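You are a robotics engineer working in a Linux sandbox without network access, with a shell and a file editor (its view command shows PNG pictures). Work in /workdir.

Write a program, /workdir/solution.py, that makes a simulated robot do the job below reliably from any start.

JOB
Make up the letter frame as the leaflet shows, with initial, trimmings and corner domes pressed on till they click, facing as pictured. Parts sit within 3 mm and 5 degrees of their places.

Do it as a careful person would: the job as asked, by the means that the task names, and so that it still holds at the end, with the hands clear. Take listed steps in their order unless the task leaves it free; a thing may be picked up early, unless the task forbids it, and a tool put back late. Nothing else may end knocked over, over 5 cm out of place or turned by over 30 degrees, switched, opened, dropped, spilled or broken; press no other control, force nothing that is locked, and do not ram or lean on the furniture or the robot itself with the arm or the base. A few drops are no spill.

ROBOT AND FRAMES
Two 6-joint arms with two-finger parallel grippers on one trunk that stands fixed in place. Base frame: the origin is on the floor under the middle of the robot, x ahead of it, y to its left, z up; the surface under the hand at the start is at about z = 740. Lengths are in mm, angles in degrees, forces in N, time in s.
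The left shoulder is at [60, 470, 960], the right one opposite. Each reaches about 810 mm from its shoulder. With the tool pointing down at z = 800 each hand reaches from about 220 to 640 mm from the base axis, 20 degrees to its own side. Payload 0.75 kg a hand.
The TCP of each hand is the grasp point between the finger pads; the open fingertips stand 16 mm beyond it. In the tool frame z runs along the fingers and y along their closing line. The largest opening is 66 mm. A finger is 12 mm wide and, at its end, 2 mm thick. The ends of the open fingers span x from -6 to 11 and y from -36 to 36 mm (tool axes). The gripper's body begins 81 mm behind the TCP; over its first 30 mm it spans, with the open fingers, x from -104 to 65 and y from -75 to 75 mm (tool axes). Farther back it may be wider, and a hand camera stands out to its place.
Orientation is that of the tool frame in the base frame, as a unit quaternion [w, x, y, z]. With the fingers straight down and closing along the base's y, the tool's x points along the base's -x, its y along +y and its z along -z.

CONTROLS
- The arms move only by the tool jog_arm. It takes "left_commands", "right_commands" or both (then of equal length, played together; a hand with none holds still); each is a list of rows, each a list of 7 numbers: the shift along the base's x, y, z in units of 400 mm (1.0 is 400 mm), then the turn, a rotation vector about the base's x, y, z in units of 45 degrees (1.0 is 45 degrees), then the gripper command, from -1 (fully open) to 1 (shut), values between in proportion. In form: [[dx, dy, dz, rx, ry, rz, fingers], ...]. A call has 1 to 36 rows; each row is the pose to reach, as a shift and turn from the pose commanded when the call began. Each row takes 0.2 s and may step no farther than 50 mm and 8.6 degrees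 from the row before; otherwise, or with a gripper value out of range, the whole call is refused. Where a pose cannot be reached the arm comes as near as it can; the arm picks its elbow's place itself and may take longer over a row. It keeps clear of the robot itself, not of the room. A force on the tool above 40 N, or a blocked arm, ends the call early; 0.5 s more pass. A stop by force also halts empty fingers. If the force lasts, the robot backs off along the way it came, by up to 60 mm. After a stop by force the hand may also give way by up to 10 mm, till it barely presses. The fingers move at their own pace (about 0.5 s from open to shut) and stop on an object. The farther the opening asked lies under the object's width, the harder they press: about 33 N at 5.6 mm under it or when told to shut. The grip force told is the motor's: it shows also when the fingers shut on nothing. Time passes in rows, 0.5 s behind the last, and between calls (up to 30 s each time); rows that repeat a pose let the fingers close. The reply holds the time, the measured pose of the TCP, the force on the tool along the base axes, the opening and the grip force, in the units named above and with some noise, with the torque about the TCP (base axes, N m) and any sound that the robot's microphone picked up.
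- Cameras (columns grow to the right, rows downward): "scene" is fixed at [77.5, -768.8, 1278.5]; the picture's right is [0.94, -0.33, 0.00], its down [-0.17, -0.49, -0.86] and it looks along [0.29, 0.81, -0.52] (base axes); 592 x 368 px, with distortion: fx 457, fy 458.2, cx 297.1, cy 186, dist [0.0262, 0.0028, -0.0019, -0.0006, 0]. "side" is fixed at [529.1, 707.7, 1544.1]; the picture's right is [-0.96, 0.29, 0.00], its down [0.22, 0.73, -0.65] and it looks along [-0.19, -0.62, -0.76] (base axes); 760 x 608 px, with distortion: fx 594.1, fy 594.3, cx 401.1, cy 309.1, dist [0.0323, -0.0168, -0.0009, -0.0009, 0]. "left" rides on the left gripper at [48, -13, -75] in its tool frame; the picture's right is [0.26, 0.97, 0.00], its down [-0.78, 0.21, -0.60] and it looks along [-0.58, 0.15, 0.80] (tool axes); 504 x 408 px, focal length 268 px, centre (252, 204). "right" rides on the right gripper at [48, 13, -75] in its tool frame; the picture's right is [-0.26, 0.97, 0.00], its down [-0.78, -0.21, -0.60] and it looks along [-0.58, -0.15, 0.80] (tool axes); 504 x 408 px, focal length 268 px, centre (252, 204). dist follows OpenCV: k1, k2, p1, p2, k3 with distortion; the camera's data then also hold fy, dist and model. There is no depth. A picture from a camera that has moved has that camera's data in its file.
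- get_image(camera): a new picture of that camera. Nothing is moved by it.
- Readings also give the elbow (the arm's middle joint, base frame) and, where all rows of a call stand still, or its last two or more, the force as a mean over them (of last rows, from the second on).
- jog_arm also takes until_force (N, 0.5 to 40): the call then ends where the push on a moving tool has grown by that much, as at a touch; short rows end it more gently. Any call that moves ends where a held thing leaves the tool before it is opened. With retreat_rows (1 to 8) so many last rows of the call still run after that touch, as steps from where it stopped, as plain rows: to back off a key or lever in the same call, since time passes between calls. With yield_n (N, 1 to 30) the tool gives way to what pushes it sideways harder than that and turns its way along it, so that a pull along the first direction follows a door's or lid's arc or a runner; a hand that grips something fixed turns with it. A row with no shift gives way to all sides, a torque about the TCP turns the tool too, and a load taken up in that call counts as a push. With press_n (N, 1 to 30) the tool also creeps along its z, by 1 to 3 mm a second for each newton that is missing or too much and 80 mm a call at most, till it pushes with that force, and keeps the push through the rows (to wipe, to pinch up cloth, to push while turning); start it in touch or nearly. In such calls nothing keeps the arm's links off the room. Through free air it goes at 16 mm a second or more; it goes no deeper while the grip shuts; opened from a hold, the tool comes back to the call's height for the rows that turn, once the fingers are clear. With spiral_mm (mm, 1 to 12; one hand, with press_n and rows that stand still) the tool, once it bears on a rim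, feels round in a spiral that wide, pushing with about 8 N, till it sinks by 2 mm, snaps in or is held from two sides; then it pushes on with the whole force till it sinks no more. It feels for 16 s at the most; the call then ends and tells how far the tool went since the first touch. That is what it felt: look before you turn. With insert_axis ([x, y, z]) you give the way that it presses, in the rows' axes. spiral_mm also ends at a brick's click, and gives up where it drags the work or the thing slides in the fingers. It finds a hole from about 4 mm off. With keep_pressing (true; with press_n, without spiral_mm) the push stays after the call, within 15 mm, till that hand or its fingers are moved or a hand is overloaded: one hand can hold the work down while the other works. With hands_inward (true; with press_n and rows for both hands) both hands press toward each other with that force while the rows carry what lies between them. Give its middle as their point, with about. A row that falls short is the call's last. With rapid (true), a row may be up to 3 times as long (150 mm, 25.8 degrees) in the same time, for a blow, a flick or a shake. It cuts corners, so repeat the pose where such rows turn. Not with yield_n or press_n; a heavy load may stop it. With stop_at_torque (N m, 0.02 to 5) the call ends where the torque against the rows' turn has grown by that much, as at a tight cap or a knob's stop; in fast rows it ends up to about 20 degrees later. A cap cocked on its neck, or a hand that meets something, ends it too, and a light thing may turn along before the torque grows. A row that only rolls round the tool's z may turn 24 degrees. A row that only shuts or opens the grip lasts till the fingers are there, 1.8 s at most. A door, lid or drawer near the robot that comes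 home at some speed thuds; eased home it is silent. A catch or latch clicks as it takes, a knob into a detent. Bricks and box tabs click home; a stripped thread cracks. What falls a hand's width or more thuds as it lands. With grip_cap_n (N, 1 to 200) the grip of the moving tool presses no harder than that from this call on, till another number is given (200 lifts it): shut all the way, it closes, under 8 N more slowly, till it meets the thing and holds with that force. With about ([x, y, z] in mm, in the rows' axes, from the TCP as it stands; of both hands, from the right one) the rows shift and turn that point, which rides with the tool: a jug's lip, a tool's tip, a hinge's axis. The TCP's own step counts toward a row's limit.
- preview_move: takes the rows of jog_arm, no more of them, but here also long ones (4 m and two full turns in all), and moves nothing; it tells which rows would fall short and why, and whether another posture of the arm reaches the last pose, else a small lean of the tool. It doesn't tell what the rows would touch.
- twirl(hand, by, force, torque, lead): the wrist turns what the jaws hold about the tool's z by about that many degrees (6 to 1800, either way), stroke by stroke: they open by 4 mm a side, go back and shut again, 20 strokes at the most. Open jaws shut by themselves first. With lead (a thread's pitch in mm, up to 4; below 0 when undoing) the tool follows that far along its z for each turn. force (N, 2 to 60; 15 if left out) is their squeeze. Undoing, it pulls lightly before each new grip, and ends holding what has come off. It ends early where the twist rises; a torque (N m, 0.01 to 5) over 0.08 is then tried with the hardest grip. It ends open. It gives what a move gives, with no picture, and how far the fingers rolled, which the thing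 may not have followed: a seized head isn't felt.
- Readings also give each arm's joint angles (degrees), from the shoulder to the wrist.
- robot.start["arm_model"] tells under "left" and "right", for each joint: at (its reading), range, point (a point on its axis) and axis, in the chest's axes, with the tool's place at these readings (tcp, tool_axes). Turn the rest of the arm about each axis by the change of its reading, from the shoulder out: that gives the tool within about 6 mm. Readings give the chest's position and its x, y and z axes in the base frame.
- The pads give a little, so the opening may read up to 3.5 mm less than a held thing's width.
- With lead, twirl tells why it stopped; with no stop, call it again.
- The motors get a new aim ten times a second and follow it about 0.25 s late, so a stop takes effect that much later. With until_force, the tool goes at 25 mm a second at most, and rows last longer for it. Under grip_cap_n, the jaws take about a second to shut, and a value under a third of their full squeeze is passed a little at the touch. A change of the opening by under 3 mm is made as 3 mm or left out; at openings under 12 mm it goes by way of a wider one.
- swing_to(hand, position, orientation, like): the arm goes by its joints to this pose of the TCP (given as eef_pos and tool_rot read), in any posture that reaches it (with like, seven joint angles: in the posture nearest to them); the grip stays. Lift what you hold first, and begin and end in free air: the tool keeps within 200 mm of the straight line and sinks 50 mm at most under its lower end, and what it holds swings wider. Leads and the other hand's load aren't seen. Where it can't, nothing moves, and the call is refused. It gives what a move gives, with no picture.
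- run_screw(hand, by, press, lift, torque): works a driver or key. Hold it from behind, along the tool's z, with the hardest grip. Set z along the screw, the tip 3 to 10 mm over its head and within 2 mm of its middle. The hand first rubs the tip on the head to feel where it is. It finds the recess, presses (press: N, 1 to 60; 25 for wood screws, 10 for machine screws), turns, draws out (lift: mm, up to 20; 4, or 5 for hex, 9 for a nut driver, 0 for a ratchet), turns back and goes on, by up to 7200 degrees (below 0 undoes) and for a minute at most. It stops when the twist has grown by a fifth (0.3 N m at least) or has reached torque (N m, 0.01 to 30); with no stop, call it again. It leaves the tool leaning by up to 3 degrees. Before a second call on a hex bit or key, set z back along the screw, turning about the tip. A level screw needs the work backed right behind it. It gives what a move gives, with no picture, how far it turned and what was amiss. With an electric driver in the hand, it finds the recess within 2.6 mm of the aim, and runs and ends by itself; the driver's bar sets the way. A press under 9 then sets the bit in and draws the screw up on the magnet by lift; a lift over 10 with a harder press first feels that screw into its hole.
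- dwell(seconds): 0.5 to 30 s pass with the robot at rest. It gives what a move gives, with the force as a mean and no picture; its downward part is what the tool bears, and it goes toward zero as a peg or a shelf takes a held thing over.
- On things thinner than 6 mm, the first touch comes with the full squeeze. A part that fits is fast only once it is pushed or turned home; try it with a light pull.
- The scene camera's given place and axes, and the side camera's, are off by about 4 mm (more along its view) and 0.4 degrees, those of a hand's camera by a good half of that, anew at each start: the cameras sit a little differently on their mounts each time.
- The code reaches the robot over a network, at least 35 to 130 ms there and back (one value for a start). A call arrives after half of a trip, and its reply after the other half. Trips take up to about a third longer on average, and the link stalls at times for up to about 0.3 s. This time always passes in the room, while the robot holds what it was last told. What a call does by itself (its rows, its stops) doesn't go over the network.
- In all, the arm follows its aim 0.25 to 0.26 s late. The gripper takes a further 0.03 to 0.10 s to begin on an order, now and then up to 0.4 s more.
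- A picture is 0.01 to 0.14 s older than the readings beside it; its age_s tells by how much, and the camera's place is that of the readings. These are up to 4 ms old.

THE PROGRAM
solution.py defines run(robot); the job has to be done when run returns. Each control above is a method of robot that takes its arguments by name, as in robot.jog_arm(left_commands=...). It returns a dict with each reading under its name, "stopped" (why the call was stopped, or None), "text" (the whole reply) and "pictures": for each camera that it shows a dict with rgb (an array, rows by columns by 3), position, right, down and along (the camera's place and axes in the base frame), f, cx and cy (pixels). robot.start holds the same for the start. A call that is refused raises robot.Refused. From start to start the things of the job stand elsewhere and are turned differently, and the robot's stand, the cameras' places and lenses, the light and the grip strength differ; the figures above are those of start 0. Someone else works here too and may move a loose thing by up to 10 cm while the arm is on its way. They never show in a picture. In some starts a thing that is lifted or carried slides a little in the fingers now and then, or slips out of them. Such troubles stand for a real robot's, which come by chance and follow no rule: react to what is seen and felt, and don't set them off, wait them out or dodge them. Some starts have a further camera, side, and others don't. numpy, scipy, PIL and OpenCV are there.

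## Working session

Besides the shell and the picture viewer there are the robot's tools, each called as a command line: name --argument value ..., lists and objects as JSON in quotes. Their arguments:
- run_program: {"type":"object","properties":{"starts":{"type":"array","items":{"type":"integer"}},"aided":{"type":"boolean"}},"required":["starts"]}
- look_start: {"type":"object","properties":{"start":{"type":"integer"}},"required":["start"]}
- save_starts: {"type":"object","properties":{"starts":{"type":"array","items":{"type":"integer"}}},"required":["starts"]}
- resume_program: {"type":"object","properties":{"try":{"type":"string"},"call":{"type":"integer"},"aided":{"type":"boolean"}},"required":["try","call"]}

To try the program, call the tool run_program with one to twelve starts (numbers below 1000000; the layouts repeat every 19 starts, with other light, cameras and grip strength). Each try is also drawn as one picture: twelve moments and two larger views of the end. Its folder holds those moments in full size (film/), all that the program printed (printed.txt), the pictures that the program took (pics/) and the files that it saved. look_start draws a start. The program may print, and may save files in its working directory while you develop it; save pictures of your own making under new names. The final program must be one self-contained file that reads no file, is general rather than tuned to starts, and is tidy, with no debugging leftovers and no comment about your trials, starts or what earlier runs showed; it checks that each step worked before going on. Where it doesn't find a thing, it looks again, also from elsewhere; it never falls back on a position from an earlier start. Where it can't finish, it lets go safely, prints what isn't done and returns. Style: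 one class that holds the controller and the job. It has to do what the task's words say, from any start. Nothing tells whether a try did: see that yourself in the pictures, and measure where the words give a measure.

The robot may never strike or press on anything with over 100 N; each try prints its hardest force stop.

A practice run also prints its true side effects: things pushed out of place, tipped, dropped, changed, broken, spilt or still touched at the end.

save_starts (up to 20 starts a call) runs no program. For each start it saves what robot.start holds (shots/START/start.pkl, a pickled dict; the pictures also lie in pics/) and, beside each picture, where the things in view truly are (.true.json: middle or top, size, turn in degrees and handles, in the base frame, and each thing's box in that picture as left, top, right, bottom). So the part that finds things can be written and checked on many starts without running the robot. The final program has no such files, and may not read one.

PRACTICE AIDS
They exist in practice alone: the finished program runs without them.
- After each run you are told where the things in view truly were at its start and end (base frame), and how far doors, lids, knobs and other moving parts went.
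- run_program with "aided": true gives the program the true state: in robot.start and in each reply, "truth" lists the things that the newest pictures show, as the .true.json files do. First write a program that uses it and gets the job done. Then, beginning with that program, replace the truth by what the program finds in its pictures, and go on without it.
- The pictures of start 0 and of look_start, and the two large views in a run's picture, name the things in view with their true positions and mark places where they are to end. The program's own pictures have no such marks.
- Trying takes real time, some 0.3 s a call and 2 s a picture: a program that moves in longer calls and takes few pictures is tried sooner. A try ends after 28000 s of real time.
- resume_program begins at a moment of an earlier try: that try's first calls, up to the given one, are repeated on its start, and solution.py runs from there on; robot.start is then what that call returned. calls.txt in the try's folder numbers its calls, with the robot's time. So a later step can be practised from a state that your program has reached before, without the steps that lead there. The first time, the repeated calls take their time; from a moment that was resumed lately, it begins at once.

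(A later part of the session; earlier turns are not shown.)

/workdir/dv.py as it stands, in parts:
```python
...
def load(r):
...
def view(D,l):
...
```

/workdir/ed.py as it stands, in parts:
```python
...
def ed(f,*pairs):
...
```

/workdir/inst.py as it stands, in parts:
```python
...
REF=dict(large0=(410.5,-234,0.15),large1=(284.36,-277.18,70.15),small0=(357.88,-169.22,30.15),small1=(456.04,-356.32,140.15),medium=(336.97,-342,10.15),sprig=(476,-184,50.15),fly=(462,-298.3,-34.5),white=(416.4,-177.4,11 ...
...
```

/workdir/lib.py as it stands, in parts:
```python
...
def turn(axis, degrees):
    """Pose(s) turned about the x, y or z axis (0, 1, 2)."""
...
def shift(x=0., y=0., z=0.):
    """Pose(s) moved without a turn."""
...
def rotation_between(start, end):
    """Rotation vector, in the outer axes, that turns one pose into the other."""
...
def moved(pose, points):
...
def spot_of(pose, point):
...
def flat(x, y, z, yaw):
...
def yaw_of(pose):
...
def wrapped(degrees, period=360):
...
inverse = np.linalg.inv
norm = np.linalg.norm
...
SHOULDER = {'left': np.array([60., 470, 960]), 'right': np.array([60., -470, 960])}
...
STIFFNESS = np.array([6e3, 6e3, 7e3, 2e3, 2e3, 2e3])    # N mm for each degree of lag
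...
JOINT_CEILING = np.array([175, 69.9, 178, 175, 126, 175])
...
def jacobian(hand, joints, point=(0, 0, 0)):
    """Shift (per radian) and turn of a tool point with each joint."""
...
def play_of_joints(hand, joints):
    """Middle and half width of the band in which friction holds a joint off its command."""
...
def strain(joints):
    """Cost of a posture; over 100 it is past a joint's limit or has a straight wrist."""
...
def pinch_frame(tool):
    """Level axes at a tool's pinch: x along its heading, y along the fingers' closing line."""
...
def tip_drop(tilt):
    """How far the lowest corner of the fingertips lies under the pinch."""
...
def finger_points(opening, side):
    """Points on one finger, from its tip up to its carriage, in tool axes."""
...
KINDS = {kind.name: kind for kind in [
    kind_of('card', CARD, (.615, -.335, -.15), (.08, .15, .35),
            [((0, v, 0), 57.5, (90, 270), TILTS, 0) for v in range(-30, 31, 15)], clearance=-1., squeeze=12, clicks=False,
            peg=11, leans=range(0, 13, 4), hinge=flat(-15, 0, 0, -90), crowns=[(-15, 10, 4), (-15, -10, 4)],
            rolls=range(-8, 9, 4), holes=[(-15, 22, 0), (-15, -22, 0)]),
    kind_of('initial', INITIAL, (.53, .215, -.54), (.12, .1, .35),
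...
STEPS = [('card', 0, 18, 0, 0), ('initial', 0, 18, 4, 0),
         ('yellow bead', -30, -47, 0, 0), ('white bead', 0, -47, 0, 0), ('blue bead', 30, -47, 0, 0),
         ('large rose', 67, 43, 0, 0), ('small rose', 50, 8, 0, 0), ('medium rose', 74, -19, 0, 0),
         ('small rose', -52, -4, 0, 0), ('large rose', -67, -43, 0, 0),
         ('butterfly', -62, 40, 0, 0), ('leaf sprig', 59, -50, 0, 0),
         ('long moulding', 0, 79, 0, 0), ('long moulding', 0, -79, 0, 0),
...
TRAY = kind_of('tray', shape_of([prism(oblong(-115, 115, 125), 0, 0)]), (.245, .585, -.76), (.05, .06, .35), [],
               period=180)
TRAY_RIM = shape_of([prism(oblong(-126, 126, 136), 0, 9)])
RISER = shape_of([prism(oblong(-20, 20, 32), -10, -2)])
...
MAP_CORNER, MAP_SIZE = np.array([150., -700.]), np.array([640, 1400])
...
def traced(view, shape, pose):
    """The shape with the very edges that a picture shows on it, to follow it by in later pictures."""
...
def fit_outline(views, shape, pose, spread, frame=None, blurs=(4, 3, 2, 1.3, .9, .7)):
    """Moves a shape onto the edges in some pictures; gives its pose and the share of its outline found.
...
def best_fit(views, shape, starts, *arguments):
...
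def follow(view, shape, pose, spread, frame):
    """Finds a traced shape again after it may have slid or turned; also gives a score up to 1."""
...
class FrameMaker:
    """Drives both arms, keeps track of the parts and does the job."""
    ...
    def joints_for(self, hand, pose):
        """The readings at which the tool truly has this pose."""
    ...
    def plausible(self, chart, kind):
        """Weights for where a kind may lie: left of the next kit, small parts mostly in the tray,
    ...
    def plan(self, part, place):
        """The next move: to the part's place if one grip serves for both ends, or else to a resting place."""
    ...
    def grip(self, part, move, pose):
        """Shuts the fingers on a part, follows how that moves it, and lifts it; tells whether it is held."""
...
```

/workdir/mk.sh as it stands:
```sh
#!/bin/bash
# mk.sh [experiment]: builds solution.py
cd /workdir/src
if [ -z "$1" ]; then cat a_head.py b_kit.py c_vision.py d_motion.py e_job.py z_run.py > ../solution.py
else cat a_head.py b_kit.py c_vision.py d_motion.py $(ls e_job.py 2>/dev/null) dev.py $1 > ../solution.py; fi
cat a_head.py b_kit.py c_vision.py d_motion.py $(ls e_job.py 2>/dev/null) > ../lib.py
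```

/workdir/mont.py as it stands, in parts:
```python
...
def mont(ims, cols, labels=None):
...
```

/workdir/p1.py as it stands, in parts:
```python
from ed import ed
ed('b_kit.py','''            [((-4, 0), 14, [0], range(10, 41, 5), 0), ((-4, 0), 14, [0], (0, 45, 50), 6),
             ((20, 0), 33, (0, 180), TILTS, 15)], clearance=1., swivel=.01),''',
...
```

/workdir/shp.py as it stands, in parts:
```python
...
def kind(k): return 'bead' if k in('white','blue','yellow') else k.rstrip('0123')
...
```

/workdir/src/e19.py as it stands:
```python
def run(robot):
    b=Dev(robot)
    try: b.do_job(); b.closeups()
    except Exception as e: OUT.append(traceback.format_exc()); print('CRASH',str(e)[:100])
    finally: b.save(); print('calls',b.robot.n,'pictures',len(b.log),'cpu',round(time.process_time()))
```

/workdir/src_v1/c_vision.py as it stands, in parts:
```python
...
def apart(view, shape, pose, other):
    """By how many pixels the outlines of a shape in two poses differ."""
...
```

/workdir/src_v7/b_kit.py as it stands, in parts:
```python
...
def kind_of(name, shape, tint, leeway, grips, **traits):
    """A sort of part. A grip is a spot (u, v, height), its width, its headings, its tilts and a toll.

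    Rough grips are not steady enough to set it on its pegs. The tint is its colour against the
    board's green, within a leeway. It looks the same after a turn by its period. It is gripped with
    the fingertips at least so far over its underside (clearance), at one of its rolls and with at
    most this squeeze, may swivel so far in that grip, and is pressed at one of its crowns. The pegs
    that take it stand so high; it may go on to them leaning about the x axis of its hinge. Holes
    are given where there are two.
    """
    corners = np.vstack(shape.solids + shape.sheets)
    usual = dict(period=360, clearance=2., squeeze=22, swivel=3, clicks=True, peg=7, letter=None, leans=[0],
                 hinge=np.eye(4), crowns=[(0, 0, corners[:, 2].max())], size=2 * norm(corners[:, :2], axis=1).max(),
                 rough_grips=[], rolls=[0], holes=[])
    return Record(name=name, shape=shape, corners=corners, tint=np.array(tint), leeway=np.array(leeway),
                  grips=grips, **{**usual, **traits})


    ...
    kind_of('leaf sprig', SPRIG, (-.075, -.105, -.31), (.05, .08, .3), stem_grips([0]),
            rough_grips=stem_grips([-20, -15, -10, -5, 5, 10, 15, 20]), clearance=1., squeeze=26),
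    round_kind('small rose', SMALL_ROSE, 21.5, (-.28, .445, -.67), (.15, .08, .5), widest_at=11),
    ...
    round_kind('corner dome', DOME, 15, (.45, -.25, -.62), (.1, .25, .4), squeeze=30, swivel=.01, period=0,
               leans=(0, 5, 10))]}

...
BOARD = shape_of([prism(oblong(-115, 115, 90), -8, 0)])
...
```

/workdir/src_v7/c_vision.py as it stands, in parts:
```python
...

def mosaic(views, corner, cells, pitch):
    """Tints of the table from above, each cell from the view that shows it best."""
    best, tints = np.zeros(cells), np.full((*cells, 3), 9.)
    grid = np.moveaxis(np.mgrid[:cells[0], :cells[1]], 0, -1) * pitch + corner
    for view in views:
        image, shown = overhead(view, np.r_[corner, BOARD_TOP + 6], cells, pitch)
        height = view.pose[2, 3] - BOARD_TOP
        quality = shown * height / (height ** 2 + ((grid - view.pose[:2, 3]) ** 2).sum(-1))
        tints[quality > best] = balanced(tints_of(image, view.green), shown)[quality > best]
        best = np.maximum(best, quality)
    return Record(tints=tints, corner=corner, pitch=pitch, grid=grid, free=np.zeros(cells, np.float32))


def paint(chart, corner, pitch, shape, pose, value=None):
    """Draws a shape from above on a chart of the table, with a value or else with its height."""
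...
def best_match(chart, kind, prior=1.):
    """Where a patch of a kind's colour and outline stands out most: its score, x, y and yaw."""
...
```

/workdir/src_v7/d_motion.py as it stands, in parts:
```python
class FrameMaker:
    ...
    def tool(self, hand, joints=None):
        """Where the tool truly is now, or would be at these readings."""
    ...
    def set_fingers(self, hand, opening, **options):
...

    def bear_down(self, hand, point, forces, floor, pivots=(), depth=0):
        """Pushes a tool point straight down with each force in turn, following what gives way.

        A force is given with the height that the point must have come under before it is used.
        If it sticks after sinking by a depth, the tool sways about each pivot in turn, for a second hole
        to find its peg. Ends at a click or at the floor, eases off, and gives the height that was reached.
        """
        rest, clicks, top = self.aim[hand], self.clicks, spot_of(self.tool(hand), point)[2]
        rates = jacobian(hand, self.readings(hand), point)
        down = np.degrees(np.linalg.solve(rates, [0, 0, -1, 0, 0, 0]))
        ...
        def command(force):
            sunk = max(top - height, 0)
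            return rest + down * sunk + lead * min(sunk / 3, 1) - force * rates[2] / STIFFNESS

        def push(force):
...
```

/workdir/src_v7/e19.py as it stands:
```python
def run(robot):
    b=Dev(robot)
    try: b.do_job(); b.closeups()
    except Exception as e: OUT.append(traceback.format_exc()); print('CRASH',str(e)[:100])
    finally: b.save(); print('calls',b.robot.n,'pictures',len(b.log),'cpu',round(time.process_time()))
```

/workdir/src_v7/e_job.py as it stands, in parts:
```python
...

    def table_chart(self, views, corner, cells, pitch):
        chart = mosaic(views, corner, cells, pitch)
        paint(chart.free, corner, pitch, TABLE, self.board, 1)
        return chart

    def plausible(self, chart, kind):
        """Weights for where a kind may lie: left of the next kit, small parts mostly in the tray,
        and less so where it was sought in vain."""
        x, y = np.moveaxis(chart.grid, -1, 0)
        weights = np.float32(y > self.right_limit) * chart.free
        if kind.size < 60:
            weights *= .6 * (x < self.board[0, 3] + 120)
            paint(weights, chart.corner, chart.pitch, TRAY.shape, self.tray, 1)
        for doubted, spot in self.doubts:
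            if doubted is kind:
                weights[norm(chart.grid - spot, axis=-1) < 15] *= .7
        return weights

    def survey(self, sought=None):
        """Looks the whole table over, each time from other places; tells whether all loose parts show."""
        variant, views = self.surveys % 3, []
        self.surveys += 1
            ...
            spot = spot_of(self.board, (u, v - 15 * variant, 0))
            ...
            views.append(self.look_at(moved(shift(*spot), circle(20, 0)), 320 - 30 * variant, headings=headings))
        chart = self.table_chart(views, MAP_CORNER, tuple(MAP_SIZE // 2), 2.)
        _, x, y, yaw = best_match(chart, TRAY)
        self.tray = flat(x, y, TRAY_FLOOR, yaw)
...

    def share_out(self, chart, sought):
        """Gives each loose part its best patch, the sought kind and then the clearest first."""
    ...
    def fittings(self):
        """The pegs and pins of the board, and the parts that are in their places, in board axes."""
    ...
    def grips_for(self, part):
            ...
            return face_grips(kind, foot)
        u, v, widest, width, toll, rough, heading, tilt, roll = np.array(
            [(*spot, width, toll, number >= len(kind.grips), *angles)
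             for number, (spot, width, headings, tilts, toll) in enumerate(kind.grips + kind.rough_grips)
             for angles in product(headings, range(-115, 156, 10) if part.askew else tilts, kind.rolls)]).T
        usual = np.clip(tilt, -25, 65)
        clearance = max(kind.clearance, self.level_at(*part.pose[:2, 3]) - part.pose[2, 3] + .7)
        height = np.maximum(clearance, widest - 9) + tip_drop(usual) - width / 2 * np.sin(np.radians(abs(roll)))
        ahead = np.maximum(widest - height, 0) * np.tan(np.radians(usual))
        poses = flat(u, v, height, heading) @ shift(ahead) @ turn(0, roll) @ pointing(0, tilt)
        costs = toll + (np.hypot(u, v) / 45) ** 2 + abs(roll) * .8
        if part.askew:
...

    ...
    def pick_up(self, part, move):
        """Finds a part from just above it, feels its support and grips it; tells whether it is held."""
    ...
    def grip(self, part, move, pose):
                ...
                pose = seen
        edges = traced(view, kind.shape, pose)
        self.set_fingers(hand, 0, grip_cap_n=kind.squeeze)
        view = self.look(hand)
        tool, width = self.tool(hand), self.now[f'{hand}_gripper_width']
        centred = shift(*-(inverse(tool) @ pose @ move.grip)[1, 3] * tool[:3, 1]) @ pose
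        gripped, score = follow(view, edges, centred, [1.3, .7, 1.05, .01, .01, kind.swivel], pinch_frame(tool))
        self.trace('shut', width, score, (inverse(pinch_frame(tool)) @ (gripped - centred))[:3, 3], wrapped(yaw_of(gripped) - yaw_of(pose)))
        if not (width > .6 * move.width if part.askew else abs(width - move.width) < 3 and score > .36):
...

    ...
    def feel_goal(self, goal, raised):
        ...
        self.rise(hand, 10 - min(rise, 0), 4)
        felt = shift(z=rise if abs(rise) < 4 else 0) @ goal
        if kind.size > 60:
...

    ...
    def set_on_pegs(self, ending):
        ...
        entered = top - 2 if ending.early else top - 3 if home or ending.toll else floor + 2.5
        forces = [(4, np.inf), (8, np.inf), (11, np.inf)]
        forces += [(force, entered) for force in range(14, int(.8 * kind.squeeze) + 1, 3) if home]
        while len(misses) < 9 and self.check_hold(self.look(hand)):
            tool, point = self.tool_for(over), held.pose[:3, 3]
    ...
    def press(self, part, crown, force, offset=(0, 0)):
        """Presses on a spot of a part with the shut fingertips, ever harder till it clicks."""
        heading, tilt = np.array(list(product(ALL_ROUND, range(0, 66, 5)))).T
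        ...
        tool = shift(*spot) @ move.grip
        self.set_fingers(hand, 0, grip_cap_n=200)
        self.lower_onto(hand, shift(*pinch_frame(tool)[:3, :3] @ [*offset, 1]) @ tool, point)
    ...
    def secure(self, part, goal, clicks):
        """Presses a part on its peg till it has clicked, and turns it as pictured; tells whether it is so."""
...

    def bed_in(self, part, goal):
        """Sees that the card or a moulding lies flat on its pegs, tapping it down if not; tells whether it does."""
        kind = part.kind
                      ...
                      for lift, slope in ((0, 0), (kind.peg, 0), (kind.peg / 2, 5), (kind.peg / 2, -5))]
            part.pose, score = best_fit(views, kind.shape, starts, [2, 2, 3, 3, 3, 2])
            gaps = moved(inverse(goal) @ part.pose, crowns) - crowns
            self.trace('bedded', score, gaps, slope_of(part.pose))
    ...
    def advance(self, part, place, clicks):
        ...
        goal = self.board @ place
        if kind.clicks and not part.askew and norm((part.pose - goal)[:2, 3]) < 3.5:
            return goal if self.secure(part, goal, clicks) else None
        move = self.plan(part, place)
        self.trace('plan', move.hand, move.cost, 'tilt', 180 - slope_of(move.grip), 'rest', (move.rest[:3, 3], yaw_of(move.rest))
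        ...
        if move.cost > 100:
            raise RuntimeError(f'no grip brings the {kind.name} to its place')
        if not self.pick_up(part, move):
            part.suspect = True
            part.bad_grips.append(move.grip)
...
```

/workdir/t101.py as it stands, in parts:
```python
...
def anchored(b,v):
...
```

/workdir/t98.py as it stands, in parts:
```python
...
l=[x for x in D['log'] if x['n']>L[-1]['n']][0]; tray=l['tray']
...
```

```bash
cd /workdir && python3 - <<'E'
from ed import ed
ed('d_motion.py',
'''    def bear_down(self, hand, point, forces, floor, pivots=(), depth=0):
''','''    def lean_out(self, hand, joints, point, shoulder):
        """Joints that keep a tool point in place with less of the shoulder, by tilting the tool; None if there are none."""
        wanted = self.tool(hand, joints)

        def gaps(others):
            pose = self.tool(hand, np.insert(others, 1, shoulder))
            return np.r_[spot_of(pose - wanted, point), .03 * rotation_between(wanted, pose)]

        lowest = np.array([-np.inf, 0, -np.inf, 5, -np.inf])
        fit = least_squares(gaps, np.maximum(np.delete(joints, 1), lowest + 1), bounds=(lowest, np.inf))
        return np.insert(fit.x, 1, shoulder) if norm(fit.fun) < (.15 if self.held else .35) else None

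    def bear_down(self, hand, point, forces, floor, pivots=(), depth=0):
''',
'''            return rest + down * sunk + lead * min(sunk / 3, 1) - force * rates[2] / STIFFNESS
''','''            joints, load = rest + down * sunk + lead * min(sunk / 3, 1), -force * rates[2] / STIFFNESS
            if force > 0 and (joints + load)[1] > JOINT_CEILING[1]:
                joints = self.lean_out(hand, joints, point, JOINT_CEILING[1] - load[1])
            return command(force - 1) if joints is None else joints + load
''')
ed('b_kit.py',
'''    most this squeeze, may swivel so far in that grip, and is pressed at one of its crowns. The pegs
    that take it stand so high; it may go on to them leaning about the x axis of its hinge. Holes
    are given where there are two.
''','''    most this squeeze, may swivel so far in that grip, and is pressed at one of its crowns with the
    fingers a straddle apart. The pegs that take it stand so high; it may go on to them leaning about
    the x axis of its hinge. Holes are given where there are two.
''',
"rough_grips=[], rolls=[0], holes=[])","rough_grips=[], rolls=[0], holes=[], straddle=0)",
"clearance=1., squeeze=26),","clearance=1., squeeze=26, straddle=5),",
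"leans=(0, 5, 10))]}","leans=(0, 5, 10), straddle=7)]}")
ed('e_job.py',
'''        """Presses on a spot of a part with the shut fingertips, ever harder till it clicks."""''',
'''        """Presses on a spot of a part with the fingertips, ever harder till it clicks."""''',
"self.set_fingers(hand, 0, grip_cap_n=200)","self.set_fingers(hand, part.kind.straddle, grip_cap_n=200)",
'''        forces = [(4, np.inf), (8, np.inf), (11, np.inf)]
        forces += [(force, entered) for force in range(14, int(.8 * kind.squeeze) + 1, 3) if home]
''','''        forces = [(force, np.inf if force < 12 else entered) for force in (4, *range(8, 24 if home else 12, 3))
                  if force < .8 * kind.squeeze]
''',
"felt = shift(z=rise if abs(rise) < 4 else 0) @ goal","felt = shift(z=rise if -4 < rise < 7 else 0) @ goal",
'''        edges = traced(view, kind.shape, pose)
''','''        edges, between = traced(view, kind.shape, pose), inverse(self.tool(hand)) @ pose
''',
'''        centred = shift(*-(inverse(tool) @ pose @ move.grip)[1, 3] * tool[:3, 1]) @ pose
        gripped, score = follow(view, edges, centred, [1.3, .7, 1.05, .01, .01, kind.swivel], pinch_frame(tool))
''','''        centred = tool @ shift(y=-(between @ move.grip)[1, 3]) @ between
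        gripped, score = follow(view, edges, centred, [1.05, .7, .7, .01, .01, kind.swivel], pinch_frame(tool))
''',
'''        u, v, widest, width, toll, rough, heading, tilt, roll = np.array(
''','''        lifts = np.arange(0, min(5, kind.crowns[0][2]), 2) if part.askew else [0]
        u, v, widest, width, toll, rough, heading, tilt, roll, lift = np.array(
''',
"if part.askew else tilts, kind.rolls)]).T","if part.askew else tilts, kind.rolls, lifts)]).T",
"height = np.maximum(clearance, widest - 9) + tip_drop(usual)","height = np.maximum(clearance, widest - 9) + lift + tip_drop(usual)",
"costs = toll + (np.hypot(u, v) / 45) ** 2 + abs(roll) * .8","costs = toll + (np.hypot(u, v) / 45) ** 2 + abs(roll) * .8 + lift",
'''    def bed_in(self, part, goal):
''','''    def anchored(self, view):
        """The view with its camera moved so that the board and its fittings show just where they are."""
        shape = self.fittings()
        shape.marks.append(BOARD.solids[0][4:])
        seen, _ = fit_outline([view], shape, self.board, [1.5, 1.5, 1.5, .3, .3, .5], None, (3, 2, 1.3, .9, .7))
        return Record(**{**vars(view), 'pose': self.board @ inverse(seen) @ view.pose})

    def bed_in(self, part, goal):
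''',
'''            part.pose, score = best_fit(views, kind.shape, starts, [2, 2, 3, 3, 3, 2])
''','''            part.pose, score = max((best_fit(pair, kind.shape, starts, [2, 2, 3, 3, 3, 2])
                                    for pair in (views, list(map(self.anchored, views)))), key=lambda fit: fit[1])
''',
'''        if kind.clicks and not part.askew and norm((part.pose - goal)[:2, 3]) < 3.5:
            return goal if self.secure(part, goal, clicks) else None
''','''        gap, twist = norm((part.pose - goal)[:2, 3]), wrapped(yaw_of(part.pose) - yaw_of(goal))
        if kind.clicks and not part.askew and gap < 3.5:
            return goal if self.secure(part, goal, clicks) else None
        if not kind.clicks and not part.askew and gap < 7 and abs(wrapped(twist, kind.period)) < 7:
            seen, goal = part.pose, goal @ turn(2, 180 * (abs(twist) > 90))
            if self.bed_in(part, goal):
                return goal
            part.pose = seen
''',
'''            raise RuntimeError(f'no grip brings the {kind.name} to its place')
        if not self.pick_up(part, move):
''','''            print(f'No grip found for the {kind.name}; looking again.')
            part.suspect = True
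        elif not self.pick_up(part, move):
''')
E
python3 st.py '033_*' | cut -c1-250; python3 raw.py 033_start118 card 60 | cut -c1-220; python3 raw.py 033_start119 'yellow bead' 30 | cut -c1-200
```

```text
card 18 picks, 6 to rest: 118@25:ppp 118@45:Xa 121@10:2
initial 14 picks, 0 to rest: 113@35:p 117@30:2pu 118@25:Xa 119@25:2 120@55:Xs 121@10:p 125@45:pu 128@35:pu 129@35:pu 73@45:Xr 73@45:p 74@0:p 87@45:pu
bead 39 picks, 4 to rest: 117@15:2 118@35:2 118@30:ptt 119@10:2 120@30:3p 121@35:2pt 121@30:2 125@30:t 128@20:2 73@15:2
large rose 31 picks, 7 to rest: 113@50:u 118@40:2pu 119@25:u 120@20:t 125@45:2tuu 128@45:u 129@35:2 129@40:u 74@45:u
small rose 38 picks, 13 to rest: 120@0:0D
medium rose 17 picks, 4 to rest: 125@30:Xa 73@10:2
butterfly 24 picks, 11 to rest: 113@30:u 119@35:uu 125@35:u 128@25:u 129@30:9D 129@20:u 73@30:u 87@35:u
sprig 24 picks, 9 to rest: 125@40:Xs 125@40:9D 125@40:uuu 128@35:0D 128@40:u 74@40:uu
moulding 62 picks, 12 to rest: 113@5:2 117@0:2 119@40:2 125@20:2 125@15:2 128@5:2 129@45:Xa 129@50:Xa 129@10:2 129@25:2 73@15:Xa 74@0:2 87@20:2 87@35:2
dome 62 picks, 13 to rest: 113@55:ppppp 117@40:2 117@5:p 118@35:pu 119@0:2 120@40:2p 120@40:p 121@45:pp 121@0:p 125@40:Xa 125@40:p 128@25:p 128@30:2 128@40:pu 129@25:p 129@30:p 74@35:p 74@10:2 87@5:2
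132 ===== card [.0 18.0] cpu 38
136 inspect card .86 .85 [354.0 119.5 740.0] -25.07 [-2.0 1.5]
143 askew .66 [354.8 119.1 750.0] .15 -.07
143 upright .66
143 inspect card .77 .79 [357.6 120.4 750.0] 154.69 [2.8 1.3]
143 inspect card .40 .89 [354.8 117.6 750.0] -25.27 [.0 -1.5]
143 truth ()
143 plan left 1.03 tilt 25.00 rest (lean .00 False)
148 above left .61 [.3 .4] .21
157 push -.1/8 -.0/4 side [.1 .0]
157 rise -1.05
173 shut 57.40 .85 [.3 1.0 .9] -1.02
177 hover .80 [-.1 .1] .04 -.09 57.40
184 at [1.1 -.7 .2]
192 push -.0/8 -2.3/9 -3.3/11 -5.8/7 -5.9/8 -9.0/9 -9.0/12 -8.9/4 side [.4 .1]
192 set .00 .00 2.20 0
200 bedded .72 [2.3 2.0 9.9 2.8 2.0 9.8] 12.92
222 push -.4/9 -.6/13 -.4/6 side [.1 -.5]
222 pressed left .95 .86 [-1.0 .0] (0 0) -.83 0
231 bedded .70 [2.3 1.3 10.1 2.9 1.3 10.0] 12.80
245 push -.4/11 -.5/14 2.4/1 side [1.0 -.8]
245 pressed left .93 .86 [-.5 .3] (0 0) -1.18 0
254 bedded .70 [2.1 1.1 10.0 2.8 1.1 10.0] 13.07
271 push -3.6/6 -3.7/6 -4.0/11 -3.9/4 side [-.6 -.3]
271 pressed left .92 .86 [-.1 -.0] (0 0) -.88 0
280 bedded .71 [2.1 1.0 9.8 2.9 1.0 9.8] 12.82
283 inspect card .90 .60 [553.9 61.9 747.6] -87.97 [-.2 .4]
290 askew .74 [553.7 61.6 754.5] 13.01 .41
290 upright .50
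290 truth (([557.0 68.0 756.0] -88.00 13))
290 plan left 102.29 tilt 45.00 rest ([334.4 50.6 740.0] -90.73)
290 FAILED no grip brings the card to its place
268 ===== yellow bead [-30.0 -47.0] cpu 52
271 inspect yellow bead .28 .04 [683.5 -458.7 740.0] 19.70 [17.5 -16.7]
276 inspect yellow bead .23 .14 [674.8 -479.6 740.0] 110.16 [-8.6 -20.9]
279 inspect yellow bead .13 -.42 [682.4 -454.7 740.0] 19.61 [7.5 24.9]
286 askew .18 [678.5 -455.0 733.8] 33.32 -10.91
286 upright .16
286 inspect yellow bead .13 -.07 [674.6 -470.2 740.0] -160.42 [-7.8 -15.5]
286 inspect yellow bead .24 .05 [630.2 -369.1 744.0] 18.18 [-52.1 85.6]
286 truth ()
312 survey True ((yellow [654.0 -412.0 .0]) (white b [518.0 -314.0 .0]) (blue be [422.0 -4
316 inspect yellow bead .22 -.25 [671.2 -423.5 740.0] 16.92 [17.2 -11.5]
319 inspect yellow bead .24 -.26 [673.9 -429.3 740.0] 18.79 [2.7 -5.7]
327 askew .18 [676.6 -427.2 759.2] 127.07 6.04
327 upright .14
327 inspect yellow bead .24 -.20 [667.1 -439.5 740.0] 18.11 [-6.9 -10.2]
327 inspect yellow bead .23 -.08 [618.8 -326.1 744.0] 19.17 [-55.2 103.1]
327 truth ()
353 survey True ((yellow [666.0 -450.0 .0]) (white b [516.0 -314.0 .0]) (blue be [420.0 -4
356 inspect yellow bead .22 .02 [676.9 -438.6 740.0] 19.45 [10.9 11.4]
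364 askew .24 [669.9 -440.3 753.8] 54.99 6.73
364 upright .15
364 inspect yellow bead .23 -.09 [670.5 -448.2 740.0] 18.57 [-6.4 -9.6]
364 inspect yellow bead .18 -.05 [629.7 -349.2 744.0] 20.84 [-47.2 89.4]
364 truth ()
392 survey True ((yellow [660.0 -426.0 .0]) (white b [518.0 -312.0 .0]) (blue be [422.0 -4
397 inspect yellow bead .24 -.03 [670.3 -420.3 740.0] 19.34 [10.3 5.7]
405 askew .20 [665.2 -422.1 750.1] 42.10 4.32
405 upright .18
405 inspect yellow bead .20 -.08 [664.9 -440.0 740.0] -160.31 [-5.4 -19.7]
405 inspect yellow bead .22 -.25 [607.7 -307.1 744.0] -160.36 [-62.6 113.2]
```

```bash
cd /workdir && ./mk.sh e19.py && cat > t106.py <<'E'
from dv import *
D=load('033_start118'); l=[x for x in D['log'] if x['n']>290][0]
def state(D,l):
    b=FrameMaker.__new__(FrameMaker); b.board=D['board']; b.errors=D['errors']; b.tray=l['tray']; b.riser=l['riser']; b.held=None
    b.parts=[Record(kind=KINDS[n],pose=p,done=d,askew=False,regrips=0,bad_grips=[],suspect=False) for n,p,d in l['parts']]
    b.right_limit=moved(b.tray,TRAY_RIM.solids[0])[:,1].min()-10; return b
if __name__=='__main__':
    b=state(D,l); p=b.parts[0]; p.askew=True; print(p.pose)
    t=time.time(); m=b.plan(p,flat(*STEPS[0][1:])); print(m.cost,m.hand,m.grip.round(2),m.rest,time.time()-t)
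    W=moved(p.pose@m.grip,np.vstack([finger_points(66,s)[:6] for s in (1,-1)])); print(W[:,2]-b.board[2,3]); print(moved(inverse(p.pose),W)[:,2])
E
python3 t106.py; cat t98.py | head -30
```

```text
[[  0.03   1.     0.01 553.73]
 [ -0.97   0.03  -0.23  61.64]
 [ -0.23   0.     0.97 754.53]
 [  0.     0.     0.     1.  ]]
3.898451196206452 left [[ -0.    -1.     0.    -0.  ]
 [ -0.57   0.     0.82 -22.54]
 [ -0.82   0.    -0.57  17.18]
 [  0.     0.     0.     1.  ]] [[ -0.01   1.     0.   334.38]
 [ -1.    -0.01   0.    50.57]
 [  0.     0.     1.   740.  ]
 [  0.     0.     0.     1.  ]] 0.6476809978485107
[15.36 15.69 19.27 19.61 23.18 23.52  0.5   0.16  4.41  4.07  8.32  7.98]
[1.   1.   5.01 5.01 9.03 9.03 1.   1.   5.01 5.01 9.03 9.03]
from dv import *
D=load(sys.argv[1]); L=[l for l in D['log'] if l['tag']=='survey'][:8]; V=[view(D,l) for l in L]
l=[x for x in D['log'] if x['n']>L[-1]['n']][0]; tray=l['tray']
c=tray[:2,3]-170; chart=mosaic(V,c,(170,170),2.); ims=[]
for k in ('yellow bead','corner dome'):
    like=likeness(chart.tints,KINDS[k]); ims.append(cv2.cvtColor(cv2.resize(np.uint8(255*like[::-1,::-1]),None,fx=2.5,fy=2.5,interpolation=0),cv2.COLOR_GRAY2BGR))
t=chart.tints; ims.append(cv2.resize(np.uint8(np.clip(110*np.exp(np.stack([t[...,1]+t[...,2]-.55,t[...,2],t[...,0]+t[...,2]-.25],-1).clip(-5,3)),0,255))[::-1,::-1],None,fx=2.5,fy=2.5,interpolation=0))
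cv2.imwrite('v.png',mont(ims,3))
from inst import REF
print(V[0].green,V[-1].green,tray[:2,3],yaw_of(tray))
for k,(x,y,a) in REF.items():
    if k in('yellow','white','blue'):
        p=(tray@inverse(flat(377,-259.5,744,-97))@flat(x,y,744,0))[:2,3]; i,j=np.int32((p-c)/2); print(k,p,np.median(t[i-2:i+3,j-2:j+3].reshape(-1,3),0),KINDS[k+' bead'].tint)
```

```bash
cd /workdir && python3 - <<'E'
from ed import ed
ed('c_vision.py',
'''def mosaic(views, corner, cells, pitch):
    """Tints of the table from above, each cell from the view that shows it best."""''',
'''def mosaic(views, corner, cells, pitch, aside=0):
    """Tints of the table from above, each cell from the view that stands most nearly so far aside of it."""''',
"quality = shown * height / (height ** 2 + ((grid - view.pose[:2, 3]) ** 2).sum(-1))",
"quality = shown * height / (height ** 2 + (norm(grid - view.pose[:2, 3], axis=-1) - aside) ** 2)")
ed('e_job.py',
'''    def table_chart(self, views, corner, cells, pitch):
        chart = mosaic(views, corner, cells, pitch)
''','''    def table_chart(self, views, corner, cells, pitch, aside=0):
        chart = mosaic(views, corner, cells, pitch, aside)
''',
"chart = self.table_chart(views, MAP_CORNER, tuple(MAP_SIZE // 2), 2.)","chart = self.table_chart(views, MAP_CORNER, tuple(MAP_SIZE // 2), 2., 120 * variant)",
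'''            paint(weights, chart.corner, chart.pitch, TRAY.shape, self.tray, 1)
''','''            for shape, pose, weight in ((TRAY_RIM, self.tray @ np.diag([1.05, 1.05, 1, 1]), .15),
                                        (TRAY.shape, self.tray, 1), (RISER, self.riser, .15)):
                if pose is not None:
                    paint(weights, chart.corner, chart.pitch, shape, pose, weight)
''')
E
./mk.sh e19.py && cat > t107.py <<'E'
from t106 import *
from inst import REF
NAME=dict(large='large rose',small='small rose',medium='medium rose',dome='corner dome',sprig='leaf sprig',fly='butterfly',white='white bead',blue='blue bead',yellow='yellow bead')
D=load('033_start119'); L=[l for l in D['log'] if l['tag']=='survey']
for k in range(0,len(L),8):
    V=[view(D,l) for l in L[k:k+8]]; l=[x for x in D['log'] if x['n']>L[k+7]['n']][0]; b=state(D,l); b.doubts=[]
    tray=l['tray']@turn(2,180*(abs(wrapped(yaw_of(l['tray'])+90))>90)); p=(tray@inverse(flat(377,-259.5,744,-97))@flat(*REF['yellow'][:2],744,0))[:2,3]
    for aside in (0,120,240):
        chart=b.table_chart(V,MAP_CORNER,tuple(MAP_SIZE//2),2.,aside); K=KINDS['yellow bead']
        s,x,y,_=best_match(chart,K,norm(chart.grid-p,axis=-1)<12)
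        for q in b.parts:
            if not q.done: q.pose=None
        ok=b.share_out(chart,K if k else None); q=b.parts[2].pose
        print(k//8,aside,'true',p,round(s,2),'found',None if q is None else q[:2,3],ok,[q.kind.name for q in b.parts if q.pose is None])
E
python3 t107.py
```

```text
0 0 true [ 498.42 -439.61] 0.15 found [ 666. -442.] True []
0 120 true [ 498.42 -439.61] 0.72 found [ 498. -440.] True []
0 240 true [ 498.42 -439.61] 0.37 found [ 502. -440.] False ['card']
1 0 true [ 498.42 -439.61] 0.21 found [ 654. -412.] True []
1 120 true [ 498.42 -439.61] 0.76 found [ 498. -442.] True []
1 240 true [ 498.42 -439.61] 0.76 found [ 498. -442.] True []
2 0 true [ 496.42 -439.61] 0.13 found [ 666. -450.] True []
2 120 true [ 496.42 -439.61] 0.7 found [ 496. -442.] True []
2 240 true [ 496.42 -439.61] 0.7 found [ 496. -442.] True []
3 0 true [ 498.42 -439.61] 0.14 found [ 660. -426.] True []
3 120 true [ 498.42 -439.61] 0.76 found [ 498. -440.] True []
3 240 true [ 498.42 -439.61] 0.46 found [ 502. -440.] True []
4 0 true [ 498.42 -439.61] 0.21 found [ 656. -416.] True []
4 120 true [ 498.42 -439.61] 0.76 found [ 498. -442.] True []
4 240 true [ 498.42 -439.61] 0.76 found [ 498. -442.] True []
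5 0 true [ 496.42 -439.61] 0.11 found [ 666. -448.] True []
5 120 true [ 496.42 -439.61] 0.72 found [ 496. -442.] True []
5 240 true [ 496.42 -439.61] 0.72 found [ 496. -442.] True []
6 0 true [ 498.42 -439.61] 0.15 found [ 672. -458.] True []
6 120 true [ 498.42 -439.61] 0.63 found [ 498. -442.] True []
6 240 true [ 498.42 -439.61] 0.47 found [ 502. -440.] True []
7 0 true [ 498.42 -439.61] 0.18 found [ 672. -458.] True []
7 120 true [ 498.42 -439.61] 0.73 found [ 498. -442.] True []
7 240 true [ 498.42 -439.61] 0.73 found [ 498. -442.] True []
```

```bash
cd /workdir && cat > t108.py <<'E'
from t106 import *
D=load('033_start119'); L=[l for l in D['log'] if l['tag']=='survey']; V=[view(D,l) for l in L[:8]]; l=[x for x in D['log'] if x['n']>L[7]['n']][0]; b=state(D,l); b.doubts=[]
print(b.tray[:3,3],yaw_of(b.tray),b.board[:3,3],b.right_limit, spot_of(inverse(b.tray),(666,-442,744))); ims=[]
for aside in (0,120):
    chart=b.table_chart(V,MAP_CORNER,tuple(MAP_SIZE//2),2.,aside); K=KINDS['yellow bead']; t=chart.tints
    print(best_match(chart,K,b.plausible(chart,K)))
    im=np.uint8(np.clip(110*np.exp(np.stack([t[...,1]+t[...,2]-.55,t[...,2],t[...,0]+t[...,2]-.25],-1).clip(-5,3)),0,255))
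    ims.append(cv2.resize(im[:,:600][::-1,::-1],None,fx=1.5,fy=1.5))
w=b.plausible(chart,K); ims.append(cv2.resize(cv2.cvtColor(np.uint8(255*w),cv2.COLOR_GRAY2BGR)[:,:600][::-1,::-1],None,fx=1.5,fy=1.5))
cv2.imwrite('v.png',mont(ims,1))
E
python3 t108.py
```

```text
[ 516. -402.  744.] 111.27276897838865 [542.9  -75.14 747.79] -578.7567745826424 [ -91.7  -125.27    0.  ]
(np.float32(0.30984294), np.float64(538.0), np.float64(-370.0), 0)
(np.float32(0.7239015), np.float64(498.0), np.float64(-440.0), 0)
```

View /workdir/v.png

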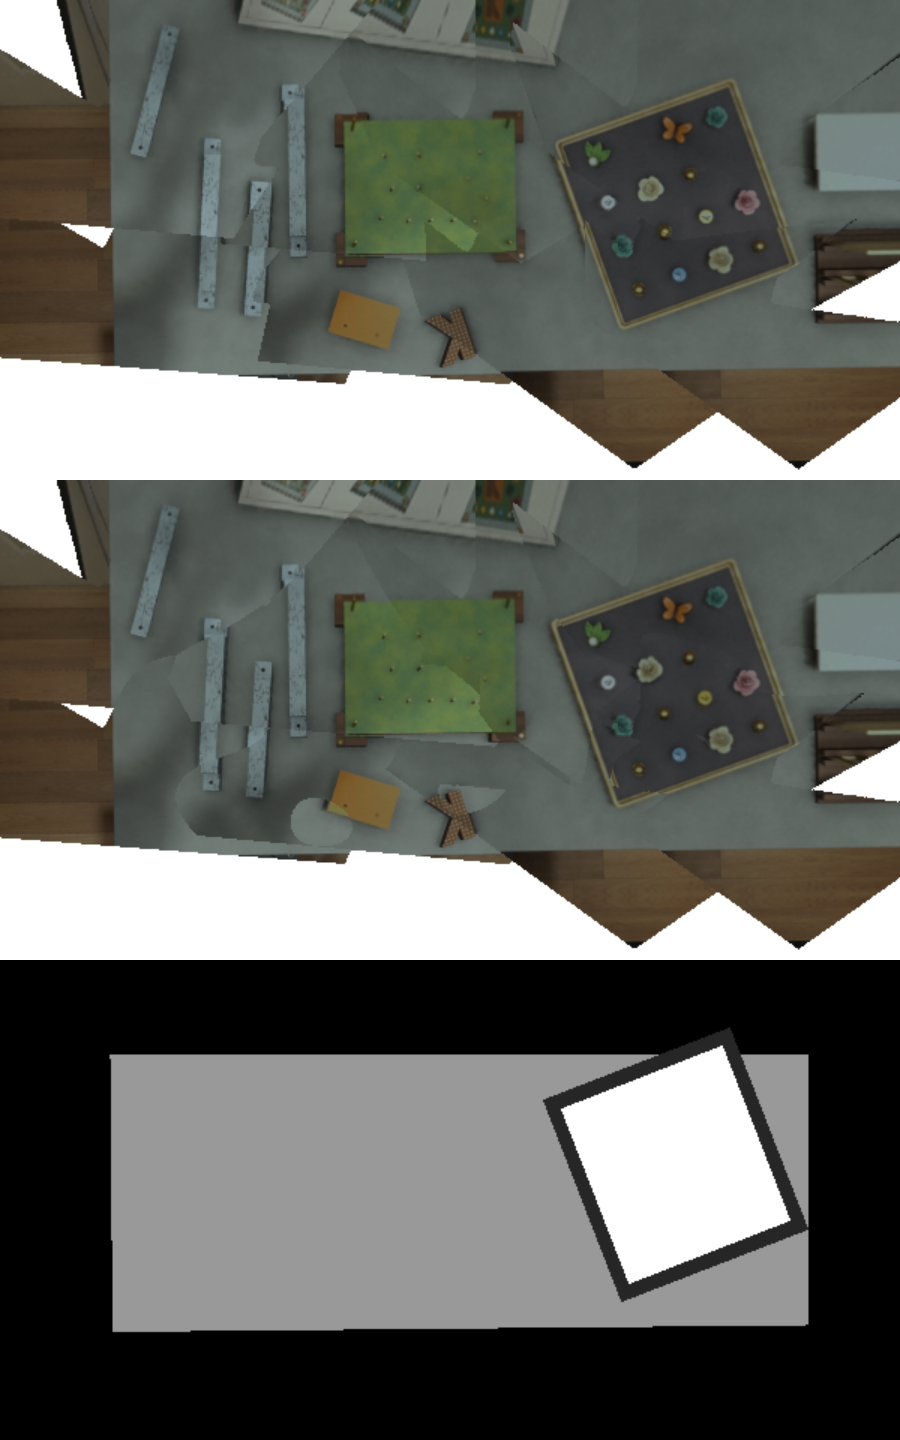

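```bash
cd /workdir && python3 - <<'E'
from ed import ed
ed('e_job.py',
'''            for shape, pose, weight in ((TRAY_RIM, self.tray @ np.diag([1.05, 1.05, 1, 1]), .15),
                                        (TRAY.shape, self.tray, 1), (RISER, self.riser, .15)):
                if pose is not None:
                    paint(weights, chart.corner, chart.pitch, shape, pose, weight)
''','''            for shape, pose, scale, weight in ((TRAY_RIM, self.tray, 1.05, .15), (TRAY.shape, self.tray, .93, 1),
                                               (RISER, self.riser, 1, .15)):
                if pose is not None:
                    paint(weights, chart.corner, chart.pitch, shape, pose @ np.diag([scale, scale, 1, 1]), weight)
''')
E
./mk.sh e19.py; cat > t109.py <<'E'
from t106 import *
from inst import REF
from multiprocessing import Pool
NAME=dict(large='large rose',small='small rose',medium='medium rose',dome='corner dome',sprig='leaf sprig',fly='butterfly',white='white bead',blue='blue bead',yellow='yellow bead')
def one(r):
    try: D=load(r)
    except Exception: return ''
    L=[l for l in D['log'] if l['tag']=='survey']
    if len(L)<8: return ''
    V=[view(D,l) for l in L[:8]]; l=[x for x in D['log'] if x['n']>L[7]['n']][0]; b=state(D,l); b.doubts=[]; out=r+' '
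    tray=l['tray']@turn(2,180*(abs(wrapped(yaw_of(l['tray'])+90))>90)); first=[q.pose for q in b.parts]
    for aside in (0,120,240):
        chart=b.table_chart(V,MAP_CORNER,tuple(MAP_SIZE//2),2.,aside); _,x,y,yaw=best_match(chart,TRAY)
        for q in b.parts: q.pose=None
        ok=b.share_out(chart,None); bad=[]
        for q in b.parts:
            if q.kind.size<60: P=[(tray@inverse(flat(377,-259.5,744,-97))@flat(x_,y_,744,0))[:2,3] for k,(x_,y_,a) in REF.items() if NAME[k.rstrip('0123')]==q.kind.name]
            else: P=[p[:2,3] for p,o in zip(first,b.parts) if o.kind is q.kind and p is not None]
            if q.pose is None: bad.append(q.kind.name+'?')
            elif min(norm(q.pose[:2,3]-p) for p in P)>15: bad.append(q.kind.name)
        out+=f'| {aside} tray {norm(l["tray"][:2,3]-[x,y]):.0f} {abs(wrapped(yaw-yaw_of(l["tray"]),180)):.0f} {bad} '
    return out
for o in Pool(2).imap(one,[r[5:] for r in sorted(glob.glob('runs/029_*')+glob.glob('runs/033_*'))]): print(o)
E
python3 t109.py
```

```text
029_start60 | 0 tray 0 0 [] | 120 tray 0 0 [] | 240 tray 0 0 [] 
029_start61 | 0 tray 0 0 ['leaf sprig'] | 120 tray 0 0 [] | 240 tray 6 88 ['leaf sprig'] 
029_start62 | 0 tray 0 0 [] | 120 tray 2 4 [] | 240 tray 2 0 ['leaf sprig'] 
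029_start67 | 0 tray 0 0 [] | 120 tray 3 0 [] | 240 tray 4 0 [] 
029_start72 | 0 tray 0 0 [] | 120 tray 3 0 [] | 240 tray 0 2 [] 
029_start73 | 0 tray 0 0 [] | 120 tray 3 0 [] | 240 tray 3 0 ['leaf sprig'] 
029_start74 | 0 tray 0 0 [] | 120 tray 0 0 [] | 240 tray 0 0 [] 
029_start82 | 0 tray 0 0 [] | 120 tray 0 0 [] | 240 tray 3 4 [] 
029_start87 | 0 tray 0 0 [] | 120 tray 0 0 [] | 240 tray 0 0 ['white bead', 'leaf sprig'] 
029_start88 | 0 tray 0 0 [] | 120 tray 0 0 [] | 240 tray 0 2 [] 
029_start89 | 0 tray 0 0 [] | 120 tray 0 0 ['leaf sprig'] | 240 tray 0 0 ['leaf sprig'] 
029_start94 | 0 tray 0 0 [] | 120 tray 2 0 [] | 240 tray 4 2 [] 
033_start113 | 0 tray 0 0 [] | 120 tray 0 0 [] | 240 tray 2 2 [] 
033_start117 | 0 tray 0 0 [] | 120 tray 0 0 [] | 240 tray 0 0 [] 
033_start118 | 0 tray 0 0 [] | 120 tray 0 0 ['leaf sprig'] | 240 tray 3 0 [] 
033_start119 | 0 tray 0 0 [] | 120 tray 3 4 [] | 240 tray 4 0 ['card?', 'leaf sprig'] 
033_start120 | 0 tray 0 0 [] | 120 tray 3 4 [] | 240 tray 4 90 [] 
033_start121 | 0 tray 0 0 [] | 120 tray 3 2 [] | 240 tray 3 0 [] 
033_start125 | 0 tray 0 0 [] | 120 tray 2 0 [] | 240 tray 3 0 [] 
033_start128 | 0 tray 0 0 [] | 120 tray 0 0 [] | 240 tray 0 2 [] 
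033_start129 | 0 tray 0 0 [] | 120 tray 2 4 [] | 240 tray 2 5 [] 
033_start73 | 0 tray 0 0 [] | 120 tray 2 0 [] | 240 tray 2 0 ['leaf sprig'] 
033_start74 | 0 tray 0 0 [] | 120 tray 2 2 [] | 240 tray 2 2 [] 
033_start87 | 0 tray 0 0 [] | 120 tray 0 0 [] | 240 tray 2 0 [] 
```

```bash
cd /workdir && python3 - <<'E'
from ed import ed
ed('e_job.py',
'''        chart = self.table_chart(views, MAP_CORNER, tuple(MAP_SIZE // 2), 2., 120 * variant)
        _, x, y, yaw = best_match(chart, TRAY)
''','''        steep, chart = (self.table_chart(views, MAP_CORNER, tuple(MAP_SIZE // 2), 2., aside)
                        for aside in (0, (0, 120, 170)[variant]))    # a slanting view has other glare
        _, x, y, yaw = best_match(steep, TRAY)
''')
E
./mk.sh e19.py; sed -i 's/for aside in (0,120,240)/for aside in (170,)/' t109.py; python3 t109.py | grep -v '\[\]'; python3 t107.py | head -3
cat > t110.py <<'E'
from t106 import *
for r in ('033_start113','029_start94','033_start125'):
  D=load(r); b=state(D,D['log'][-6]); spot=spot_of(D['board'],(104,79,25)); point=finger_points(0,1)[0]
  hd=np.degrees(np.arctan2(*(spot-SHOULDER['right'])[1::-1])); print(r)
  for t,dh in ((45,0),(50,0),(55,0),(50,8)):
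    T=shift(*spot)@turn(2,hd+dh)@turn(1,180-t)@shift(*-point); q=b.joints_for('right',T); rest=q+play_of_joints('right',q)[0]+[0,.5,0,0,0,0]
    rates=jacobian('right',q,point); print(' tilt',t,dh,q.round(1),strain(q).round(1))
    for f in (6,16,21,26,31,36):
        load_=-f*rates[2]/STIFFNESS
        if (rest+load_)[1]>69.9:
            t0=time.time(); j=b.lean_out('right',rest,point,69.9-load_[1]); print('    ',f,None if j is None else (j.round(1),norm(rotation_between(b.tool('right',j),b.tool('right',rest))).round(1)),round(time.time()-t0,2))
E
python3 t110.py
```

```text
029_start61 | 170 tray 6 88 ['leaf sprig'] 
029_start62 | 170 tray 2 4 ['leaf sprig'] 
029_start73 | 170 tray 3 0 ['leaf sprig'] 
029_start87 | 170 tray 0 0 ['white bead'] 
029_start89 | 170 tray 3 0 ['leaf sprig'] 
033_start119 | 170 tray 4 4 ['card?', 'leaf sprig'] 
033_start73 | 170 tray 2 0 ['leaf sprig'] 
0 0 true [ 498.42 -439.61] 0.15 found [ 500. -442.] True []
0 120 true [ 498.42 -439.61] 0.72 found [ 498. -440.] True []
0 240 true [ 498.42 -439.61] 0.37 found [ 502. -440.] False ['card']
033_start113
 tilt 45 0 [36.4 74.5 25.6 -1.8 35.3  4.5] 146.3
     6 (array([36.4, 69.2, 35.2, -1.9, 25.5,  4.4]), np.float64(3.6)) 0.03
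     16 (array([36.4, 67.9, 38.8, -1.9, 21.2,  4.4]), np.float64(5.5)) 0.03
     21 (array([36.4, 67.3, 40.8, -1.9, 18.7,  4.4]), np.float64(6.6)) 0.03
     26 (array([36.4, 66.7, 42.9, -1.9, 15.7,  4.5]), np.float64(8.1)) 0.05
     31 (array([36.4, 66. , 45.4, -1.9, 12.1,  4.5]), np.float64(9.9)) 0.05
     36 None 0.03
 tilt 50 0 [36.4 69.6 38.2 -1.8 22.5  4.5] 18.0
     16 (array([36.4, 67.9, 38.9, -1.9, 21.2,  4.4]), np.float64(0.5)) 0.01
     21 (array([36.4, 67.3, 40.8, -1.9, 18.6,  4.4]), np.float64(1.7)) 0.01
     26 (array([36.4, 66.7, 43. , -1.9, 15.7,  4.4]), np.float64(3.1)) 0.02
     31 (array([36.4, 66. , 45.4, -1.9, 12. ,  4.4]), np.float64(5.0)) 0.03
     36 (array([36.4, 65.4, 48.5, -1.8,  6.7,  4.4]), np.float64(7.7)) 0.04
 tilt 55 0 [36.4 67.5 45.7 -1.8 12.1  4.5] 22.6
     36 (array([36.4, 65.4, 48.5, -1.9,  6.7,  4.4]), np.float64(2.7)) 0.02
 tilt 50 8 [ 34.2  70.4  36.6  17.3  24.9 -19.6] 116.3
     16 (array([ 34.4,  67.9,  39.5,  18.8,  21.1, -21.2]), np.float64(1.7)) 0.03
     21 (array([ 34.6,  67.3,  41.4,  19.9,  18.6, -22.4]), np.float64(2.9)) 0.04
     26 (array([ 34.7,  66.7,  43.5,  21.4,  15.6, -23.9]), np.float64(4.4)) 0.03
     31 (array([ 35. ,  66. ,  45.9,  23.7,  12. , -26.2]), np.float64(6.3)) 0.05
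     36 (array([ 35.5,  65.4,  48.8,  29.5,   6.9, -31.9]), np.float64(9.1)) 0.05
029_start94
 tilt 45 0 [36.4 74.6 25.6 -1.7 35.3  4.4] 146.7
     6 (array([36.4, 69.2, 35.3, -1.8, 25.6,  4.3]), np.float64(3.5)) 0.02
     16 (array([36.4, 67.9, 38.9, -1.8, 21.4,  4.3]), np.float64(5.4)) 0.03
     21 (array([36.4, 67.3, 40.8, -1.8, 19. ,  4.3]), np.float64(6.5)) 0.04
     26 (array([36.4, 66.7, 42.9, -1.8, 16.1,  4.3]), np.float64(7.9)) 0.04
     31 (array([36.4, 66. , 45.3, -1.8, 12.6,  4.3]), np.float64(9.7)) 0.08
     36 None 0.04
 tilt 50 0 [36.4 69.6 38.4 -1.7 22.5  4.4] 17.5
     16 (array([36.4, 67.9, 38.9, -1.8, 21.4,  4.3]), np.float64(0.4)) 0.01
     21 (array([36.4, 67.3, 40.8, -1.8, 18.9,  4.3]), np.float64(1.6)) 0.01
     26 (array([36.4, 66.7, 42.9, -1.8, 16. ,  4.3]), np.float64(3.0)) 0.02
     31 (array([36.4, 66. , 45.3, -1.8, 12.5,  4.3]), np.float64(4.7)) 0.02
     36 (array([36.4, 65.4, 48.2, -1.8,  7.7,  4.3]), np.float64(7.2)) 0.05
 tilt 55 0 [36.4 67.4 45.9 -1.7 12.2  4.4] 22.1
     36 (array([36.4, 65.4, 48.2, -1.8,  7.7,  4.3]), np.float64(2.3)) 0.02
 tilt 50 8 [ 34.2  70.4  36.8  17.3  24.9 -19.7] 116.1
     16 (array([ 34.4,  67.9,  39.5,  18.7,  21.3, -21.2]), np.float64(1.6)) 0.02
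     21 (array([ 34.5,  67.3,  41.4,  19.8,  18.8, -22.3]), np.float64(2.8)) 0.03
     26 (array([ 34.7,  66.7,  43.5,  21.2,  16. , -23.7]), np.float64(4.2)) 0.03
     31 (array([ 34.9,  66. ,  45.8,  23.4,  12.6, -25.9]), np.float64(6.0)) 0.04
     36 (array([ 35.3,  65.4,  48.5,  28. ,   7.9, -30.4]), np.float64(8.6)) 0.04
033_start125
 tilt 45 0 [31.9 62.7 49.1  1.7 23.6 -5.1] 1.4
 tilt 50 0 [31.9 60.9 55.7  1.7 13.8 -5.1] 9.4
 tilt 55 0 [31.9 60.  60.7  1.7  4.6 -5.1] 147.3
 tilt 50 8 [ 29.6  61.3  54.7  31.3  16.7 -40.4] 3.3
```

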